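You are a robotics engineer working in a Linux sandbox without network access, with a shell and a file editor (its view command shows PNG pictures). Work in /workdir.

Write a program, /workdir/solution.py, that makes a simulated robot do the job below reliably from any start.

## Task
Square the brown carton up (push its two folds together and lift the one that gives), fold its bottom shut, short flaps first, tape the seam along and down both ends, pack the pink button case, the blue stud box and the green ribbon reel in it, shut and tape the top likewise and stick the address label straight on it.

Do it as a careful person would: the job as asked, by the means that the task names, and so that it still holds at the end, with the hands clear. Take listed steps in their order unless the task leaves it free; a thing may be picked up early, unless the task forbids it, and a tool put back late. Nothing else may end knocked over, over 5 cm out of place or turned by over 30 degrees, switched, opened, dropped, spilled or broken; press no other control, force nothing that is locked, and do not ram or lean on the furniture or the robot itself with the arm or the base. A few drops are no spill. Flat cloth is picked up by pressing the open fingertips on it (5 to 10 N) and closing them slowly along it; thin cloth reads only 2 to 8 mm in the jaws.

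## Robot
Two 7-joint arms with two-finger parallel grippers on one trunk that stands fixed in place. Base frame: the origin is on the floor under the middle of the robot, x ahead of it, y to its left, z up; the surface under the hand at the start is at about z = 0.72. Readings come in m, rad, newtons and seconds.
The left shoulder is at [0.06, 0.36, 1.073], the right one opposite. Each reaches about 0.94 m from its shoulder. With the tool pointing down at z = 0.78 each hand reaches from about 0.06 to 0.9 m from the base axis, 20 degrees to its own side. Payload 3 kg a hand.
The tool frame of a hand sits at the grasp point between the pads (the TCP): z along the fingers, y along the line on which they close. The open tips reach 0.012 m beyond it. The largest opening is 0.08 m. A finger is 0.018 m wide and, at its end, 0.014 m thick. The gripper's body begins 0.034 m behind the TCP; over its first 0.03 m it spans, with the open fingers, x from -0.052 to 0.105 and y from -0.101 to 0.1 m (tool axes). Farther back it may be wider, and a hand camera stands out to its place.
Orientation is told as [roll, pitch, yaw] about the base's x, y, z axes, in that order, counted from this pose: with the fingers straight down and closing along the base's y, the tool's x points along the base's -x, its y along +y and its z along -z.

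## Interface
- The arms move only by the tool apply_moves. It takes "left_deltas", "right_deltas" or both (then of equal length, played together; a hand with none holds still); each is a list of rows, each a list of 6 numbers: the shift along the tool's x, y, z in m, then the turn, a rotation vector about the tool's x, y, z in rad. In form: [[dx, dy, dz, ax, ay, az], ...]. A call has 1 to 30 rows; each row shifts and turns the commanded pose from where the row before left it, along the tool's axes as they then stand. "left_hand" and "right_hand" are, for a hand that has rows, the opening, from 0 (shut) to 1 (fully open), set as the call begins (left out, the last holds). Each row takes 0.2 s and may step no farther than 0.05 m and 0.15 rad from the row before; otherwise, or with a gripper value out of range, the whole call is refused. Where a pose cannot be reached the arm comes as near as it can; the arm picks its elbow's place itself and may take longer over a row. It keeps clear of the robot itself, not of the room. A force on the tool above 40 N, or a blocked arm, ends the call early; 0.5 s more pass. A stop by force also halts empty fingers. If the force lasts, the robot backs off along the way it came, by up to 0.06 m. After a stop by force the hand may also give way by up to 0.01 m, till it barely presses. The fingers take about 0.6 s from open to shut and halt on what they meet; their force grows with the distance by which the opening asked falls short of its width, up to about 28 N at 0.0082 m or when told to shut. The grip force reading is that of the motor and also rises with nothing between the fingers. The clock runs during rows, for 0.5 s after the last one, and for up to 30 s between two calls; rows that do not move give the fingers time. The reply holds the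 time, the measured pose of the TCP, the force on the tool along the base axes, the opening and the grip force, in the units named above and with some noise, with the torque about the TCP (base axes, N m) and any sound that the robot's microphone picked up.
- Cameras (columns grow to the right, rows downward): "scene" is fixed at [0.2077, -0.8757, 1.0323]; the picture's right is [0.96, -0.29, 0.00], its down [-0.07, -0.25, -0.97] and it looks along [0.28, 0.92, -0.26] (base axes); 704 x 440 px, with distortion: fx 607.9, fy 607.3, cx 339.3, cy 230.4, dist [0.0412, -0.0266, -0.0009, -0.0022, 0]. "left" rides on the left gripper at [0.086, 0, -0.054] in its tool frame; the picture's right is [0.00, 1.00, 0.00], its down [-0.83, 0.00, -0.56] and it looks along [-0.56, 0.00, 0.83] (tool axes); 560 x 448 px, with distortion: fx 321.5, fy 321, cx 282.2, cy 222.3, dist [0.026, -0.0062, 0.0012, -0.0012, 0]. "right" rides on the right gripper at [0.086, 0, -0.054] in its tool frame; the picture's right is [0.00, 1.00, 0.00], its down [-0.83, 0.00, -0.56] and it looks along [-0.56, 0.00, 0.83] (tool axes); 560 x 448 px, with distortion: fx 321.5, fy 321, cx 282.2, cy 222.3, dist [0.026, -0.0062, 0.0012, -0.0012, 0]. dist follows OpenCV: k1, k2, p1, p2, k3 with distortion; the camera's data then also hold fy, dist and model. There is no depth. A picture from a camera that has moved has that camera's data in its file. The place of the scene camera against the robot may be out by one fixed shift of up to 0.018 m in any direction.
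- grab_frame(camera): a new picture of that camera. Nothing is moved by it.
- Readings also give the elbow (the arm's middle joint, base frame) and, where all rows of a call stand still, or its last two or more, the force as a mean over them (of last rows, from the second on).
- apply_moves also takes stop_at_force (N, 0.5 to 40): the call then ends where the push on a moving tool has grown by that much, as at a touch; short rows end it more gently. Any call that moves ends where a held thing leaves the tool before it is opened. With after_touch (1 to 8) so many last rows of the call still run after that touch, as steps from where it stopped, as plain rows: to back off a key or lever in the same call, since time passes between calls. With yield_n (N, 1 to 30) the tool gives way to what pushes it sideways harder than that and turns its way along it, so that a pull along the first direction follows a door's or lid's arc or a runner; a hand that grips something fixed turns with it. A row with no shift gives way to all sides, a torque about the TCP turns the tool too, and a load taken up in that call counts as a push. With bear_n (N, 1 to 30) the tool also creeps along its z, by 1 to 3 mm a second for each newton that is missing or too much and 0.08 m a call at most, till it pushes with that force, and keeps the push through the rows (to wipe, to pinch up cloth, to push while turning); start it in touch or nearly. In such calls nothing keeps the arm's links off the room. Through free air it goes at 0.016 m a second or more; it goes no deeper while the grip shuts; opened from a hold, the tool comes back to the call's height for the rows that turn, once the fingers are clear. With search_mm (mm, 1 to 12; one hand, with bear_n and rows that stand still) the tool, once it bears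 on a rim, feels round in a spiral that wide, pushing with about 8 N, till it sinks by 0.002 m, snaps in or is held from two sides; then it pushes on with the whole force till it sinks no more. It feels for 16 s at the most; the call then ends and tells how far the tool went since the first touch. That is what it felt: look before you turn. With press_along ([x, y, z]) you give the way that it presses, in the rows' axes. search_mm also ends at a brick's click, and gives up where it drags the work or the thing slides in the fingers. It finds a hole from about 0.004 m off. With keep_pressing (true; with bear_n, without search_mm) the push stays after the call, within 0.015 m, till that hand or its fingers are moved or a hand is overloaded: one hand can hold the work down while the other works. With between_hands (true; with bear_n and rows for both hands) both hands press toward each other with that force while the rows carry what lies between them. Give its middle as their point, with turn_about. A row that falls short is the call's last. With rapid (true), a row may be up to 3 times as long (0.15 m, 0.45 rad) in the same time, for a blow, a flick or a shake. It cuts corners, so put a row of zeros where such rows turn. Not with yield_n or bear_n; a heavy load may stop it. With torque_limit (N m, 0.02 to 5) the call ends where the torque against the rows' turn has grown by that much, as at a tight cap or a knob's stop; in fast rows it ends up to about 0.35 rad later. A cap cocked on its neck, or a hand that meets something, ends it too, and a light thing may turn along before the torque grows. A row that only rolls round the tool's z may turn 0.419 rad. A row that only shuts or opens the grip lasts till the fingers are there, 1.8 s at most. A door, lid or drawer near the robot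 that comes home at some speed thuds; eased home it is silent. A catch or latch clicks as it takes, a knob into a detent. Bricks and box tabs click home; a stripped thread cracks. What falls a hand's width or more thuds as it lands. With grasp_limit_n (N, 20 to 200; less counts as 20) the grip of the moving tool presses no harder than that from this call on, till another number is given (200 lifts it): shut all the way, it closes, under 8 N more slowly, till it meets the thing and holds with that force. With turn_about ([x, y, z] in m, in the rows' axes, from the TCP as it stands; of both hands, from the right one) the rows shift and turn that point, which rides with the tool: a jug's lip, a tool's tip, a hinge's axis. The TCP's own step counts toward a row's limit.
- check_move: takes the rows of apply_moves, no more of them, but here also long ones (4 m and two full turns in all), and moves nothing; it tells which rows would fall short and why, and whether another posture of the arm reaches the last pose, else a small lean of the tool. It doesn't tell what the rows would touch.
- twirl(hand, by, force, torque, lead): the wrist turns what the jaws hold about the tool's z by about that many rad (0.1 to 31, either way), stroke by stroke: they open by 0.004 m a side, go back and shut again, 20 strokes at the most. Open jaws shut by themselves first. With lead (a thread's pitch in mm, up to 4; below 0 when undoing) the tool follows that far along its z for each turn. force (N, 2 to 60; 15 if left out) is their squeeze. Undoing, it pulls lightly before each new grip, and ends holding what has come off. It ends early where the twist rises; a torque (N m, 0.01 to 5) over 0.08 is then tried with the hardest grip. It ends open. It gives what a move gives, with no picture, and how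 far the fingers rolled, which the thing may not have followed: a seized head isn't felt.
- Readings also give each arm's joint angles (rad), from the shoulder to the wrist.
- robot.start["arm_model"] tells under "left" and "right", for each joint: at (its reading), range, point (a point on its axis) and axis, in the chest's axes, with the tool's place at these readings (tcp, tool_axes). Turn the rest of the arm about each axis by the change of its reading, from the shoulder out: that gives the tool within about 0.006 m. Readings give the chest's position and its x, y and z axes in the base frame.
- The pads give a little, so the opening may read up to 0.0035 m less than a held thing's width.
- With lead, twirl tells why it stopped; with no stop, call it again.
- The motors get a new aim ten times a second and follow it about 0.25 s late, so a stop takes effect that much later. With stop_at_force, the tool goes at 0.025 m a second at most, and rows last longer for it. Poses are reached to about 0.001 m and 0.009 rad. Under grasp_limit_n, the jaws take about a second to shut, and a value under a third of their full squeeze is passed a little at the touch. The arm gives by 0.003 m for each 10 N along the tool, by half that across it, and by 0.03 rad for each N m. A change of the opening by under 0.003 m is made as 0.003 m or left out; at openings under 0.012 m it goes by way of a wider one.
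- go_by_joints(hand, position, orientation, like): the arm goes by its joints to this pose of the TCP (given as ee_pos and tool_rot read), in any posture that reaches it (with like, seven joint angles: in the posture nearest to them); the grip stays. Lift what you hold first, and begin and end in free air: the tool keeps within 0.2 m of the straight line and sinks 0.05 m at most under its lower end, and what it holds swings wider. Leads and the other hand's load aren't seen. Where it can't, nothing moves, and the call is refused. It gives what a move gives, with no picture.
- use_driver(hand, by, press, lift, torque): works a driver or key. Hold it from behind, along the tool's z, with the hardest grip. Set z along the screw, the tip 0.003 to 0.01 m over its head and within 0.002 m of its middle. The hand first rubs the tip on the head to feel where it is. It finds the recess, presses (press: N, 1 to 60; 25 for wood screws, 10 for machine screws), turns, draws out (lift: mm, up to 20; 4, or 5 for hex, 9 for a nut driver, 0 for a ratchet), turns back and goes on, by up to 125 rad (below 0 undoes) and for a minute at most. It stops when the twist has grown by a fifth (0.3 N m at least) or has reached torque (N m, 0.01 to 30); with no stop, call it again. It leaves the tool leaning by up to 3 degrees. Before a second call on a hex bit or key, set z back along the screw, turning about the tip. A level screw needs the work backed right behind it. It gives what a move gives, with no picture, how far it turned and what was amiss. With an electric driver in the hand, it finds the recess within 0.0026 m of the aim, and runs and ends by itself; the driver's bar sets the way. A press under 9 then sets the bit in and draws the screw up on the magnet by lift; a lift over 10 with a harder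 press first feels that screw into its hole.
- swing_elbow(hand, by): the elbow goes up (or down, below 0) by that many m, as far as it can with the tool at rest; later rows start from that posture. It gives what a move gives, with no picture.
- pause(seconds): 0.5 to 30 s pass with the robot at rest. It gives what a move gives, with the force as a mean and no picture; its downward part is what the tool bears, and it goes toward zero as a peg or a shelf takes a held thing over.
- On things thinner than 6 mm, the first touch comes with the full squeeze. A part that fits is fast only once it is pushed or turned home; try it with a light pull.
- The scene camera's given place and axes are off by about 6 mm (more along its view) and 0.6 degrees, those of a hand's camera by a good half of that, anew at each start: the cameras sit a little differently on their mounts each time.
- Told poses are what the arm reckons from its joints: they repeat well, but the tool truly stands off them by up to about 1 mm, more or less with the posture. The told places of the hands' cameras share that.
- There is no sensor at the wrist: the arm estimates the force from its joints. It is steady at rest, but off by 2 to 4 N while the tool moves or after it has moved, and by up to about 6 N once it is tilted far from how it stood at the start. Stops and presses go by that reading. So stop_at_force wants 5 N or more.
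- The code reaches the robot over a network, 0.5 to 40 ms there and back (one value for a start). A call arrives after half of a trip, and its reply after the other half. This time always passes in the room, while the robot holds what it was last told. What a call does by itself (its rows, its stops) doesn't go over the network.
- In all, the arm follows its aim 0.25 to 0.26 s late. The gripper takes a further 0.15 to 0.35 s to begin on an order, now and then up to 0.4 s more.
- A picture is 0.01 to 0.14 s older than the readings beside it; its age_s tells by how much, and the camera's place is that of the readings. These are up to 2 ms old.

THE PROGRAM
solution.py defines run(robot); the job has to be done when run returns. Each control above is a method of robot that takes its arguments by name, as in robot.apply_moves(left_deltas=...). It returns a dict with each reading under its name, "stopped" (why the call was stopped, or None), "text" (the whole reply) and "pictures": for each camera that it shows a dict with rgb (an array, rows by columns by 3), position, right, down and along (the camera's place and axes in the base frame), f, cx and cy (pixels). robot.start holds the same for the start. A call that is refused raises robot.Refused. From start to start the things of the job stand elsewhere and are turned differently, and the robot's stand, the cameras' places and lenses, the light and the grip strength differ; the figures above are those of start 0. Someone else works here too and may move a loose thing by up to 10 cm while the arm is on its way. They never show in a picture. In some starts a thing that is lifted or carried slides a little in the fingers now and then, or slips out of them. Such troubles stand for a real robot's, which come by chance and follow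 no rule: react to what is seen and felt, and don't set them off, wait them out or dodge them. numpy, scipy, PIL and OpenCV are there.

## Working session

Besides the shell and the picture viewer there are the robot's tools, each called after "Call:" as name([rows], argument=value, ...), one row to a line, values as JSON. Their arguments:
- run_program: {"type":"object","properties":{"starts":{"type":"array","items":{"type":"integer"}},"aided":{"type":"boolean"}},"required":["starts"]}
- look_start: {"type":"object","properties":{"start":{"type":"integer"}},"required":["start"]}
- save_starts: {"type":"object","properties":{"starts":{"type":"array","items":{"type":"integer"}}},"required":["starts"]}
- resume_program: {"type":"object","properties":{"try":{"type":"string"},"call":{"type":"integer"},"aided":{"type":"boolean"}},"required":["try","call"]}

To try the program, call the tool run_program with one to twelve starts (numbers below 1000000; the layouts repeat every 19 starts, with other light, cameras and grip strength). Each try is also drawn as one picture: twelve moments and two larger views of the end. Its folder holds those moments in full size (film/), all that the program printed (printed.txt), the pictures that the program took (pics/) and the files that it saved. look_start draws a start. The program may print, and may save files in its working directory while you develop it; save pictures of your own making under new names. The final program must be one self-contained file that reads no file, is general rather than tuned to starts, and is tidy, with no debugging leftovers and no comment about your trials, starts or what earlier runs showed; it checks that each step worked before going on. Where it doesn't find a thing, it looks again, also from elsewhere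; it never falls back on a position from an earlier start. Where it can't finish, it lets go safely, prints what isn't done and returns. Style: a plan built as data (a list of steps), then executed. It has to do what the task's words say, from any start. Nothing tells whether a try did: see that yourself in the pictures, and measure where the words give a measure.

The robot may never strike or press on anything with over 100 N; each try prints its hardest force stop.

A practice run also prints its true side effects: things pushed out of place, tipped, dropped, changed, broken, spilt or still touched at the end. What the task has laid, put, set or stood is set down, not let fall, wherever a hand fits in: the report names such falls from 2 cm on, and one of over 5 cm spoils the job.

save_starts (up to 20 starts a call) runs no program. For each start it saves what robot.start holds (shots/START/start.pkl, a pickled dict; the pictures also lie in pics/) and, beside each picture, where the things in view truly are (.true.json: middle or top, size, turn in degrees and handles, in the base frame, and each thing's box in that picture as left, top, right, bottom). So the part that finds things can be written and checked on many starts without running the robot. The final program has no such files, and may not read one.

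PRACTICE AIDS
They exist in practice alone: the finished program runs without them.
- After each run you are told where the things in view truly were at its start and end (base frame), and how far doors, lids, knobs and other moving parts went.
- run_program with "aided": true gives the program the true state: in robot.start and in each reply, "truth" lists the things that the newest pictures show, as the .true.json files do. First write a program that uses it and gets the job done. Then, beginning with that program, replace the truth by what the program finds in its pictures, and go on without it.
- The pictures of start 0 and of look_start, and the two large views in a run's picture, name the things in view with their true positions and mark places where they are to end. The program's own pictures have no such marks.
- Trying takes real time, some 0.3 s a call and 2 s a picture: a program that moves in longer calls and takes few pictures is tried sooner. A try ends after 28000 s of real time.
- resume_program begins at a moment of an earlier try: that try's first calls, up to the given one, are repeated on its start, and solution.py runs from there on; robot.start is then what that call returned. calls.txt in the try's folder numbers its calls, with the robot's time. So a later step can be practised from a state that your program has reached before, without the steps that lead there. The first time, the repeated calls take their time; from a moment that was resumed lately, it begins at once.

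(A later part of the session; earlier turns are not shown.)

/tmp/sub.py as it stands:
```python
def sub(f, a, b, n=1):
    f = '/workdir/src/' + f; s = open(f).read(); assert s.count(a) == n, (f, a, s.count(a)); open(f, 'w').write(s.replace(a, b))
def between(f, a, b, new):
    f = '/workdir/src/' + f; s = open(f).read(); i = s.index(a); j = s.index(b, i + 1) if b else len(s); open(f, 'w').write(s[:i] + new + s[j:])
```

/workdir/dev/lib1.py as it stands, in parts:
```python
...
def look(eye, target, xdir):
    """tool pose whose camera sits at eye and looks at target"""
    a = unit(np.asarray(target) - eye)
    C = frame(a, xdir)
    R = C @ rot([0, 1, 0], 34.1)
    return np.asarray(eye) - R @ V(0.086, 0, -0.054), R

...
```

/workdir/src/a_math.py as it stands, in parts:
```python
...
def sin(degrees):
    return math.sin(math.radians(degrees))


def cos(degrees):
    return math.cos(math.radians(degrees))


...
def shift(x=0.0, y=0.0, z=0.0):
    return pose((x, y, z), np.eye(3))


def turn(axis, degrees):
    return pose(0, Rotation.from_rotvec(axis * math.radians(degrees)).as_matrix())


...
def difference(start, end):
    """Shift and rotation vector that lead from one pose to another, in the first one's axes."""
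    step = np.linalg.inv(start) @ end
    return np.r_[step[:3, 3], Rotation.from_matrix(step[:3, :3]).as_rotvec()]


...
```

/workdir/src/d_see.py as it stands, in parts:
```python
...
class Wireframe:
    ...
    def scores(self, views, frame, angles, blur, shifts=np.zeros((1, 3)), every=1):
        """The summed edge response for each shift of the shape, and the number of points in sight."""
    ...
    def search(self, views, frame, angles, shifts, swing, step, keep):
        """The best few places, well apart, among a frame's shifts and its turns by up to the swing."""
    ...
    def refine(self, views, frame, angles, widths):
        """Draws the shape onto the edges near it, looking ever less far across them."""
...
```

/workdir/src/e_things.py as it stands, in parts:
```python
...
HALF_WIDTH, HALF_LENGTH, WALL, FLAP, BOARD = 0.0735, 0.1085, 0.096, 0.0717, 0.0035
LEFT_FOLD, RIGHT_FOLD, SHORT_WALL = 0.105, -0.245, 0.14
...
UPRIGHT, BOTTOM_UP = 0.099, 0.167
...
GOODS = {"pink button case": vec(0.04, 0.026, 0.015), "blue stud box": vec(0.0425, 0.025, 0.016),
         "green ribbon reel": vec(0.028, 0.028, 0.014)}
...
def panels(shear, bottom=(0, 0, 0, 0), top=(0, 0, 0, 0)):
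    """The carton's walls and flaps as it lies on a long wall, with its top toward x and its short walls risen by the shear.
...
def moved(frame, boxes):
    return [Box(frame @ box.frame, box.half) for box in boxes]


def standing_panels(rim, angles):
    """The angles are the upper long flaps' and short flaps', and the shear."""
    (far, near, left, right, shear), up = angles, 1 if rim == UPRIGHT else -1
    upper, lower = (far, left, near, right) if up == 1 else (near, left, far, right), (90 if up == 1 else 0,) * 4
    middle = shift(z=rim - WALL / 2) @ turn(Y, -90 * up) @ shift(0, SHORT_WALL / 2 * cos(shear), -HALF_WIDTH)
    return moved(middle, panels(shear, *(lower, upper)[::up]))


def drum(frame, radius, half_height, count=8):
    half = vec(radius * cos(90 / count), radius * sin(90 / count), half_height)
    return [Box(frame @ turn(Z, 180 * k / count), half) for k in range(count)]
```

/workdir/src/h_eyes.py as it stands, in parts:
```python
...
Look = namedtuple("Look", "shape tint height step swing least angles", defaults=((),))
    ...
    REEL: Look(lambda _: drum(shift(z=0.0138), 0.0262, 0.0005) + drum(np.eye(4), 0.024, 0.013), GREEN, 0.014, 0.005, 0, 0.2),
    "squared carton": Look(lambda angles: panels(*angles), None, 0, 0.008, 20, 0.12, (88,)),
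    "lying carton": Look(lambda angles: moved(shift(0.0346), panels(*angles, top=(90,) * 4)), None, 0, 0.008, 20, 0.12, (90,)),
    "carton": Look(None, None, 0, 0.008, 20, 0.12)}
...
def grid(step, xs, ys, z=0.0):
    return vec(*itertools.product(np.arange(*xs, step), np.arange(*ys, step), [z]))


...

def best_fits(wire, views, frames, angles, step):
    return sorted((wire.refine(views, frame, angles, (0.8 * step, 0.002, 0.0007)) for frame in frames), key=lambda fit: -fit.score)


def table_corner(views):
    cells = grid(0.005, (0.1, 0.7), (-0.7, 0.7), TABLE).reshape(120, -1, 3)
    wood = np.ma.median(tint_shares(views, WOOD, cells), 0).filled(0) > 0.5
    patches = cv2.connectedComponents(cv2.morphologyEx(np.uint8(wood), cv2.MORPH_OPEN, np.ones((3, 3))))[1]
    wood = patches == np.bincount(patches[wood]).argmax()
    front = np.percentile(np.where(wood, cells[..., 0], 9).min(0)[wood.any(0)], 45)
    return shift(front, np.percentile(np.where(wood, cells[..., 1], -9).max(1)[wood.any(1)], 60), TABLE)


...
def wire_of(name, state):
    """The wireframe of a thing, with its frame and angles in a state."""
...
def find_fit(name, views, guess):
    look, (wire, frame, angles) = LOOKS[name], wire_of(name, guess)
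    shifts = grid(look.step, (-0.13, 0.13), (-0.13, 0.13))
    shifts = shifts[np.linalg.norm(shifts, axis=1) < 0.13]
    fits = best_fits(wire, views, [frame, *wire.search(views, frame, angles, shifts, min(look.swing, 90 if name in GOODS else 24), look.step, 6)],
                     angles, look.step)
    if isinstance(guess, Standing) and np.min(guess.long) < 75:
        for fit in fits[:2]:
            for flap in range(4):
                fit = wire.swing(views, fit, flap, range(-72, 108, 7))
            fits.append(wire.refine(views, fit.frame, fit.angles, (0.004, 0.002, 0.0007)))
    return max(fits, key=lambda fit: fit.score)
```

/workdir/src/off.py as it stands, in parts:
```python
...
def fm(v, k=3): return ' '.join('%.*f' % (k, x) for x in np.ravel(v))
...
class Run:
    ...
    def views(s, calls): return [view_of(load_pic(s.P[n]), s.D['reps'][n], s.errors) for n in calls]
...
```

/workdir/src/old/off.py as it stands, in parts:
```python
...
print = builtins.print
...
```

View /tmp/m.png

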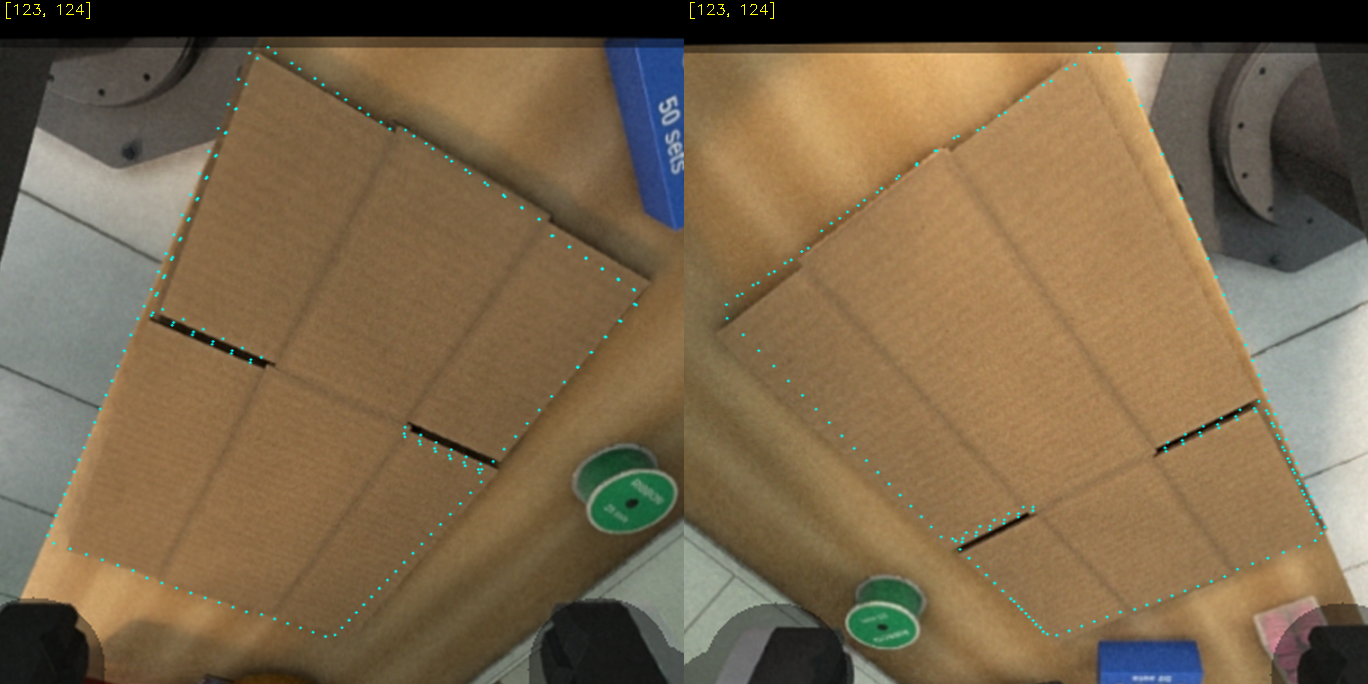

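```bash
cd /workdir; python3 - <<'E'
exec(open('/tmp/sub.py').read())
between('h_eyes.py','def best_fits(','def table_corner','''def disc(step, radius):
    shifts = grid(step, *[(-radius, radius + step / 2)] * 2)
    return shifts[np.linalg.norm(shifts, axis=1) < 1.05 * radius]


def best_fits(wire, views, frames, angles, step):
    """Fits from each of the frames, the best first. Near the best ones it searches finely, as a like edge may have misled them."""
    fits = sorted((wire.refine(views, frame, angles, (0.8 * step, 0.002, 0.0007)) for frame in frames), key=lambda fit: -fit.score)
    fits += [wire.refine(views, frame, fit.angles, (0.0015, 0.0007)) for fit in fits[:2]
             for frame in wire.search(views, fit.frame, fit.angles, disc(0.3 * step, 1.5 * step), 8, 0.3 * step, 3)]
    return sorted(fits, key=lambda fit: -fit.score)


''')
between('h_eyes.py','    shifts = grid(look.step, (-0.13','    if isinstance(guess','''    frames = wire.search(views, frame, angles, disc(look.step, 0.128), min(look.swing, 90 if name in GOODS else 24), look.step, 6)
    fits = best_fits(wire, views, [frame, *frames], angles, look.step)
''')
sub('h_eyes.py','Look(lambda angles: panels(*angles), None','Look(lambda angles: tube_panels(*angles), None')
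sub('h_eyes.py','moved(shift(0.0346), panels(*angles, top=(90,) * 4))','moved(shift(0.0346), tube_panels(*angles, top=(90,) * 4))')
between('e_things.py','def standing_panels','def drum','''def tube_panels(shear, *flaps, **named):
    """The same, counted from the place under the tube's middle."""
    return moved(shift(y=SHORT_WALL / 2 * cos(shear)), panels(shear, *flaps, **named))


def standing_panels(rim, angles):
    """The angles are the upper long flaps' and short flaps', and the shear."""
    (far, near, left, right, shear), up = angles, 1 if rim == UPRIGHT else -1
    upper, lower = (far, left, near, right) if up == 1 else (near, left, far, right), (90 if up == 1 else 0,) * 4
    return moved(shift(z=rim - WALL / 2) @ turn(Y, -90 * up) @ shift(z=-HALF_WIDTH), tube_panels(shear, *(lower, upper)[::up]))


''')
E
cat > /tmp/c.py <<'E'
exec(open('/workdir/src/off.py').read())
rng=np.random.default_rng(0)
for rn in sys.argv[1:]:
    R=Run(rn); print('--',rn)
    for kind,name,calls,guess,s in R.D['looks']:
        if kind!='confirm' or s is None: continue
        V=R.views(calls); W,F,A=wire_of(name,s); f=W.refine(V,F,A,(0.003,0.0015,0.0007)); d=difference(F,f.frame)[[0,1,5]]*(1000,1000,57.3); n=np.sum(W.scores(V,F,A,1)[1])
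        o=[]
        for k in range(12):
            a=rng.uniform(0,360); r=rng.uniform(0.015,0.1); G=shift(r*cos(a),r*sin(a))@F; g=W.refine(V,G,A,(0.003,0.0015,0.0007)); o.append(g.support)
        print(calls[0],name[:6],fm(d,0),'n%d s%.2f'%(n,f.support),'| moved',fm(np.sort(o)[::-1][:4],2))
E
export OMP_NUM_THREADS=1; python3 /tmp/c.py 087_start1 087_start4 > /tmp/o1 2>&1 & python3 /tmp/c.py 085_start9 082_start8 > /tmp/o2 2>&1; wait; cat /tmp/o1 /tmp/o2
```

```text
-- 087_start1
30 green  1 0 -0 n30 s0.46 | moved 0.04 0.04 0.04 0.03
49 flat c 1 -1 0 n53 s0.31 | moved 0.14 0.08 0.05 0.04
65 flat c 2 0 1 n61 s0.31 | moved 0.14 0.11 0.10 0.08
94 square 1 -2 -1 n228 s0.31 | moved 0.15 0.15 0.08 0.06
118 carton 1 0 1 n161 s0.30 | moved 0.12 0.11 0.08 0.06
134 carton 0 1 -0 n215 s0.38 | moved 0.12 0.09 0.09 0.05
153 tape g 1 -0 -0 n69 s0.26 | moved 0.13 0.13 0.12 0.08
218 carton -0 1 0 n79 s0.14 | moved 0.04 0.04 0.03 0.02
256 carton 2 2 1 n285 s0.25 | moved 0.19 0.18 0.18 0.16
277 lying  0 -2 0 n103 s0.26 | moved 0.11 0.09 0.06 0.06
297 carton -1 0 -1 n97 s0.32 | moved 0.14 0.08 0.07 0.05
315 pink b -1 -1 -1 n176 s0.10 | moved 0.06 0.02 0.02 0.01
338 blue s 3 0 0 n124 s0.33 | moved 0.11 0.11 0.05 0.03
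361 green  1 -1 -0 n30 s0.45 | moved 0.03 0.01 0.00 0.00
387 carton 0 1 -0 n109 s0.30 | moved 0.07 0.06 0.05 0.05
403 carton -0 0 -1 n160 s0.39 | moved 0.39 0.19 0.09 0.09
424 tape g 2 -1 0 n69 s0.25 | moved 0.21 0.14 0.11 0.09
493 label 1 -0 1 n457 s0.36 | moved 0.11 0.10 0.10 0.08
-- 087_start4
30 blue s 1 1 -0 n140 s0.25 | moved 0.17 0.11 0.10 0.10
40 green  -2 -0 -0 n24 s0.39 | moved 0.09 0.03 0.03 0.01
57 flat c 2 2 0 n49 s0.34 | moved 0.17 0.12 0.03 0.02
75 flat c 2 3 0 n52 s0.32 | moved 0.28 0.24 0.17 0.08
106 square -1 -2 0 n205 s0.34 | moved 0.14 0.13 0.13 0.09
130 carton 1 -0 -0 n153 s0.27 | moved 0.09 0.09 0.08 0.07
146 carton -1 -1 1 n262 s0.34 | moved 0.15 0.15 0.11 0.10
165 tape g 2 -1 0 n50 s0.27 | moved 0.16 0.13 0.12 0.10
-- 085_start9
30 pink b -1 1 -0 n187 s0.18 | moved 0.09 0.09 0.08 0.06
49 flat c 2 2 -0 n48 s0.20 | moved 0.10 0.10 0.05 0.02
65 flat c 3 3 0 n52 s0.27 | moved 0.16 0.13 0.11 0.10
108 square -0 3 1 n203 s0.27 | moved 0.10 0.08 0.07 0.04
129 carton -0 1 0 n153 s0.22 | moved 0.08 0.07 0.05 0.04
145 carton 1 -2 2 n195 s0.25 | moved 0.11 0.04 0.04 0.03
167 tape g -0 -1 1 n54 s0.24 | moved 0.13 0.12 0.08 0.08
231 carton 0 -1 0 n71 s0.22 | moved 0.06 0.06 0.06 0.01
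251 carton 1 -0 0 n253 s0.22 | moved 0.17 0.17 0.16 0.16
275 lying  0 -2 1 n106 s0.34 | moved 0.19 0.09 0.08 0.07
294 carton -1 -2 -0 n87 s0.28 | moved 0.05 0.04 0.03 0.03
310 pink b -2 1 -0 n176 s0.14 | moved 0.14 0.04 0.01 0.01
335 blue s -0 1 1 n124 s0.19 | moved 0.14 0.13 0.12 0.10
358 green  -2 1 0 n30 s0.51 | moved 0.05 0.03 0.03 0.02
380 carton -0 1 -1 n96 s0.19 | moved 0.08 0.06 0.04 0.03
396 carton -0 -0 -1 n189 s0.30 | moved 0.19 0.11 0.09 0.04
-- 082_start8
35 pink b -9 1 -0 n140 s0.12 | moved 0.13 0.08 0.07 0.03
48 pink b -3 -0 0 n183 s0.15 | moved 0.11 0.08 0.05 0.02
68 blue s 2 0 0 n124 s0.31 | moved 0.13 0.12 0.11 0.08
87 green  0 0 -0 n30 s0.38 | moved 0.03 0.02 0.02 0.01
114 flat c 2 -1 0 n45 s0.27 | moved 0.08 0.02 0.01 0.00
132 flat c 1 1 -0 n54 s0.29 | moved 0.21 0.12 0.09 0.05
```

```bash
cd /workdir/src; wc -l *; cat a_math.py b_arm.py
```

```text
    109 a_math.py
    169 b_arm.py
    330 c_rig.py
    231 d_see.py
    137 e_things.py
    329 f_motions.py
    145 g_layout.py
     90 h_eyes.py
    272 k_job.py
      3 lg.sh
      3 mk.sh
    114 off.py
      0 old
    765 truth19.pkl
     79 x_aided.py
     98 y_log.py
   2874 total
import copy
import functools
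import itertools
import math
from collections import namedtuple

import cv2
import numpy as np
from scipy.optimize import least_squares
from scipy.spatial.transform import Rotation

# ---------------------------------------------------------------- poses (4 x 4, metres and degrees)

X, Y, Z = np.eye(3)
HANDS = ("left", "right")
SIDE = {"left": 1, "right": -1}
OTHER = {"left": "right", "right": "left"}


def vec(*values):
    return np.array(values, float)


def sin(degrees):
    return math.sin(math.radians(degrees))


def cos(degrees):
    return math.cos(math.radians(degrees))


def pose(position, axes):
    result = np.eye(4)
    result[:3, :3], result[:3, 3] = axes, position
    return result


def shift(x=0.0, y=0.0, z=0.0):
    return pose((x, y, z), np.eye(3))


def turn(axis, degrees):
    return pose(0, Rotation.from_rotvec(axis * math.radians(degrees)).as_matrix())


def place(x, y, z, yaw):
    return shift(x, y, z) @ turn(Z, yaw)


def yaw_of(frame):
    return math.degrees(math.atan2(frame[1, 0], frame[0, 0]))


def carry(frame, points):
    return np.asarray(points, float) @ frame[:3, :3].T + frame[:3, 3]


def difference(start, end):
    """Shift and rotation vector that lead from one pose to another, in the first one's axes."""
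    step = np.linalg.inv(start) @ end
    return np.r_[step[:3, 3], Rotation.from_matrix(step[:3, :3]).as_rotvec()]


def apart(first, second, lever=0.1):
    """How far two poses differ, for points that lie a lever's length from their origins."""
    delta = difference(first, second)
    return np.linalg.norm(delta[:3]) + lever * np.linalg.norm(delta[3:])


def blend(start, end, part):
    delta = difference(start, end) * part
    return start @ pose(delta[:3], Rotation.from_rotvec(delta[3:]).as_matrix())


def subdivide(starts, paths, step, angle):
    """Cuts the paths of one or both hands into equally many small steps."""
    result = {hand: [] for hand in paths}
    last = dict(starts)
    for index in range(max(len(path) for path in paths.values())):
        goals = {hand: path[min(index, len(path) - 1)] for hand, path in paths.items()}
        deltas = {hand: difference(last[hand], goals[hand]) for hand in paths}
        count = max(max(np.linalg.norm(d[:3]) / step, np.linalg.norm(d[3:]) / angle) for d in deltas.values())
        count = max(1, math.ceil(count - 1e-6))
        for hand, delta in deltas.items():
            for part in np.arange(1, count + 1) / count:
                result[hand].append(last[hand] @ pose(delta[:3] * part, Rotation.from_rotvec(delta[3:] * part).as_matrix()))
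        last = goals
    return result


DOWN = turn(Y, 180)
TIP = 0.012
FINGER_HALF_WIDTH = 0.009
FINGER_THICKNESS = 0.015
FULL_GAP = 0.08


def fingertip(x=0.0, y=0.0):
    """Leads from a point of the fingertips' end plane to the TCP."""
    return shift(-x, -y, -TIP)


def pointing(frame, spin=0, x=0.0, y=0.0):
    """Tool pose that points down a frame's z and has a point of the fingertips at its origin."""
    return frame @ turn(Z, spin) @ DOWN @ fingertip(x, y)


def raised(frame, height):
    return shift(z=height) @ frame


# ---------------------------------------------------------------- model of the arms

LINKS = [(0, 0, 0), (0, 0, -1), (0, 0.316, 1), (0.0825, 0, 1), (-0.0825, 0.384, -1), (0, 0, 1), (0.088, 0, 1)]
FLANGE_TO_TCP = 0.207
JOINT_LOW = vec(-2.862, -1.728, -2.862, 0.105, -2.862, -0.576, -3.648)
JOINT_HIGH = vec(2.862, 1.728, 2.862, 3.037, 2.862, 3.124, 2.077)
RIGHT_LINKS = [np.array(balls) for balls in (
    [(0, -.07, 0, .06), (0, -.02, 0, .06), (0, 0, -.12, .06), (0, 0, -.18, .062), (0, 0, -.26, .08)],
    [(0, 0, .02, .06), (0, 0, .07, .06), (0, -.07, .03, .055), (0, -.12, 0, .058), (0, -.17, 0, .058)],
    [(0, 0, -.06, .055), (0, 0, -.1, .058), (.04, .03, -.035, .055), (.0825, .06, 0, .053), (.0825, .02, 0, .053)],
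    [(0, 0, .02, .053), (0, 0, .06, .053), (-.04, .035, .03, .055), (-.0825, .105, 0, .058), (-.0825, .06, 0, .055)],
    [(0, 0, -.22, .056), (0, .047, -.18, .05), (0, 0, -.17, .055), (0, .062, -.135, .05), (0, .072, -.09, .048),
     (0, .078, -.05, .049), (0, .045, 0, .05), (0, .08, 0, .052)],
    [(0, 0, 0, .05), (.045, .015, 0, .05), (.088, .05, 0, .056), (.088, -.01, 0, .05)],
    [(0, 0, .075, .046), (.035, .035, .082, .028), (.048, .048, .085, .022)])]
LINK_BALLS = {"right": RIGHT_LINKS,
              "left": [balls * ((1, 1, -1, 1) if index % 2 else (1, -1, 1, 1)) for index, balls in enumerate(RIGHT_LINKS)]}
BASE_BALLS, UPPER_ARM_BALLS, FOREARM_BALLS, WRIST_BALLS, ARM_BALLS = 5, 15, 26, 32, 35
HAND_BALLS = np.array(
    [(0, y, -.054, .021) for y in np.linspace(-.083, .083, 7)] + [(0, y, -.08, .03) for y in np.linspace(-.072, .072, 5)]
    + [(-.037, y, z, .017) for y in (-.004, .004) for z in (-.06, -.075)]
    + [(x, y, z, .015) for x, z in ((.083, -.07), (.101, -.058)) for y in (-.01, .01)] + [(.055, 0, -.095, .016)])
NOTHING = np.zeros((0, 4))


def joint_signs(hand):
    mirror = -SIDE[hand]
    return vec(mirror, 1, mirror, -1, mirror, -1, mirror), vec(0, 0, 0, 0, 0, math.pi, mirror * math.pi / 4)


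def shoulder(hand):
    return vec(0.06, 0.36 * SIDE[hand], 1.073)


def hand_mount(hand):
    return turn(Z, 180 + 45 * SIDE[hand])[:3, :3]


def link_step(index, angles):
    length, offset, twist = LINKS[index]
    tilt = np.array([[1, 0, 0], [0, 0, -twist], [0, twist, 0]]) if twist else np.eye(3)
    spin = np.zeros((len(angles), 3, 3))
    spin[:, 0, 0] = spin[:, 1, 1] = np.cos(angles)
    spin[:, 1, 0] = np.sin(angles)
    spin[:, 0, 1], spin[:, 2, 2] = -spin[:, 1, 0], 1
    return X * length + tilt[:, 2] * offset, tilt @ spin


def link_frames(hand, joints):
    """Origins and axes of the seven links and the tool, for rows of joint angles."""
    signs, zero = joint_signs(hand)
    angles = np.atleast_2d(joints) * signs + zero
    origin, axes, frames = shoulder(hand)[None], np.eye(3)[None], []
    for index in range(7):
        offset, rotation = link_step(index, angles[:, index])
        origin, axes = origin + axes @ offset + np.zeros((len(angles), 1)), axes @ rotation
        frames.append((origin, axes))
    return frames + [(origin + axes[:, :, 2] * FLANGE_TO_TCP, axes @ hand_mount(hand))]


def tool_pose(hand, joints):
    origin, axes = link_frames(hand, joints)[-1]
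    return pose(origin[0], axes[0])


def finger_balls(gap):
    return np.array([(0, side * (gap / 2 + y), z, radius) for side in (-1, 1)
                     for y, z, radius in ((.007, .003, .009), (.014, -.02, .013))])


def finger_cover(gap):
    """Balls that cover the fingers in their own camera's picture."""
    return np.array([(0, side * (gap / 2 + y), z, radius) for side in (-1, 1)
                     for y, z, radius in ((.007, .004, .011), (.009, -.005, .012), (.015, -.018, .014), (.02, -.03, .017))])


def placed_balls(origins, axes, balls):
    result = np.empty((len(origins), len(balls), 4), np.float32)
    result[..., :3], result[..., 3] = origins[:, None] + balls[:, :3] @ axes.swapaxes(1, 2), balls[:, 3]
    return result


def arm_balls(hand, joints, extra=NOTHING):
    """Balls that enclose the arm, the hand and whatever extra rides with the tool."""
    groups = LINK_BALLS[hand] + [np.vstack([HAND_BALLS, extra])]
    return np.concatenate([placed_balls(*frame, balls) for frame, balls in zip(link_frames(hand, joints), groups)], 1)


def ball_gap(first, second):
    a, b = first[..., :3], second[..., :3]
    squares = (a * a).sum(-1)[..., None] + (b * b).sum(-1)[..., None, :] - 2 * a @ b.swapaxes(-1, -2)
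    return ((np.sqrt(np.abs(squares)) - second[..., None, :, 3]).min(-1) - first[..., 3]).min(-1)


def own_gap(balls):
    """How far the wrist, the hand and its load stay from their own arm."""
    gap = ball_gap(balls[..., ARM_BALLS:, :], balls[..., :UPPER_ARM_BALLS, :])
    gap = np.minimum(gap, ball_gap(balls[..., FOREARM_BALLS:ARM_BALLS, :], balls[..., :BASE_BALLS, :]))
    load = balls[..., ARM_BALLS + len(HAND_BALLS):, :]
    return np.minimum(gap, ball_gap(load, balls[..., :FOREARM_BALLS + 2, :])) if load.shape[-2] else gap


def joint_margin(joints):
    return np.minimum(joints - JOINT_LOW, JOINT_HIGH - joints).min(-1)


def postures(hand, target, margin=0.2, count=120):
    """All joint angles that reach a pose, sampled along the last joint."""
    signs, zero = joint_signs(hand)
    last = np.linspace(JOINT_LOW[6] + margin, JOINT_HIGH[6] - margin, count) * signs[6] + zero[6]
    offset, rotation = link_step(6, last)
    axes6 = target[:3, :3] @ hand_mount(hand).T @ rotation.transpose(0, 2, 1)
    back = shoulder(hand) - (target[:3, 3] - FLANGE_TO_TCP * target[:3, 2] - axes6 @ offset)
    upper, fore, knee = LINKS[2][1], LINKS[4][1], LINKS[3][0]
    a, b = math.hypot(upper, knee), math.hypot(fore, knee)
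    found = []
    with np.errstate(invalid="ignore"):
        elbow = np.arccos((a * a + b * b - (back ** 2).sum(1)) / (2 * a * b))
        elbow += math.atan2(upper, knee) + math.atan2(fore, knee) - 2 * math.pi
        across = np.sign(knee - knee * np.cos(elbow) - upper * np.sin(elbow))
        along = knee * np.sin(elbow) - upper * np.cos(elbow) - fore
        back6 = np.einsum("nji,nj->ni", axes6, back)
        rise = np.arcsin(along / np.hypot(back6[:, 0], back6[:, 1]))
        for bend in (rise, math.pi - rise):
            bend = (bend - np.arctan2(back6[:, 1], back6[:, 0]) + 1) % (2 * math.pi) - 1
            axes5 = axes6 @ link_step(5, bend)[1].transpose(0, 2, 1)
            back5 = np.einsum("nji,nj->ni", axes5, back)
            twist = np.arctan2(-back5[:, 1] * across, back5[:, 0] * across)
            axes3 = axes5 @ link_step(4, twist)[1].transpose(0, 2, 1) @ link_step(3, elbow)[1].transpose(0, 2, 1)
            for s in (1, -1):
                found.append(np.stack([np.arctan2(s * axes3[:, 1, 2], s * axes3[:, 0, 2]), s * np.arccos(axes3[:, 2, 2]),
                                       np.arctan2(s * axes3[:, 2, 1], -s * axes3[:, 2, 0]), elbow, twist, bend, last], 1))
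    joints = (np.vstack(found) - zero) * signs
    return joints[joint_margin(joints) > margin]


def joint_step(hand, joints, target):
    """A damped least-motion step toward a pose that spares joints at their limits; gives the joints and the former error."""
    frames = link_frames(hand, joints)
    tcp, axes = frames[-1]
    spins = np.stack([frame[1][:, :, 2] for frame in frames[:7]], 1) * joint_signs(hand)[0][:, None]
    levers = tcp[:, None] - np.stack([frame[0] for frame in frames[:7]], 1)
    columns = np.concatenate([np.cross(spins, levers), spins], -1)
    error = np.c_[target[:3, 3] - tcp, np.cross(axes.transpose(0, 2, 1), target[:3, :3].T).sum(1) / 2]
    for _ in range(2):
        change = (columns @ np.linalg.solve(columns.transpose(0, 2, 1) @ columns + 2e-5 * np.eye(6), error[..., None]))[..., 0]
        change /= np.maximum(1, np.abs(change).max(1, keepdims=True) / 0.3)
        beyond = (joints + change < JOINT_LOW + 0.03) | (joints + change > JOINT_HIGH - 0.03)
        if not beyond.any():
            break
        columns[beyond] = 0
    return joints + change, np.linalg.norm(error * (1, 1, 1, 0.2, 0.2, 0.2), axis=1)


def follow(hand, joints, path):
    """Joint angles along a path of small steps, as the arm finds them, from each first posture that gets through."""
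    ways = np.array(np.atleast_2d(joints), float)[:, None]
    for target in path:
        joints, error = joint_step(hand, ways[:, -1], target)
        for _ in range(4):
            far = error > 0.004
            if far.any():
                joints[far], error[far] = joint_step(hand, joints[far], target)
        ways = np.concatenate([ways, joints[:, None]], 1)[(error <= 0.004) & (joint_margin(joints) > 0)]
        if not len(ways):
            break
    return wayswc: old: Is a directory
```

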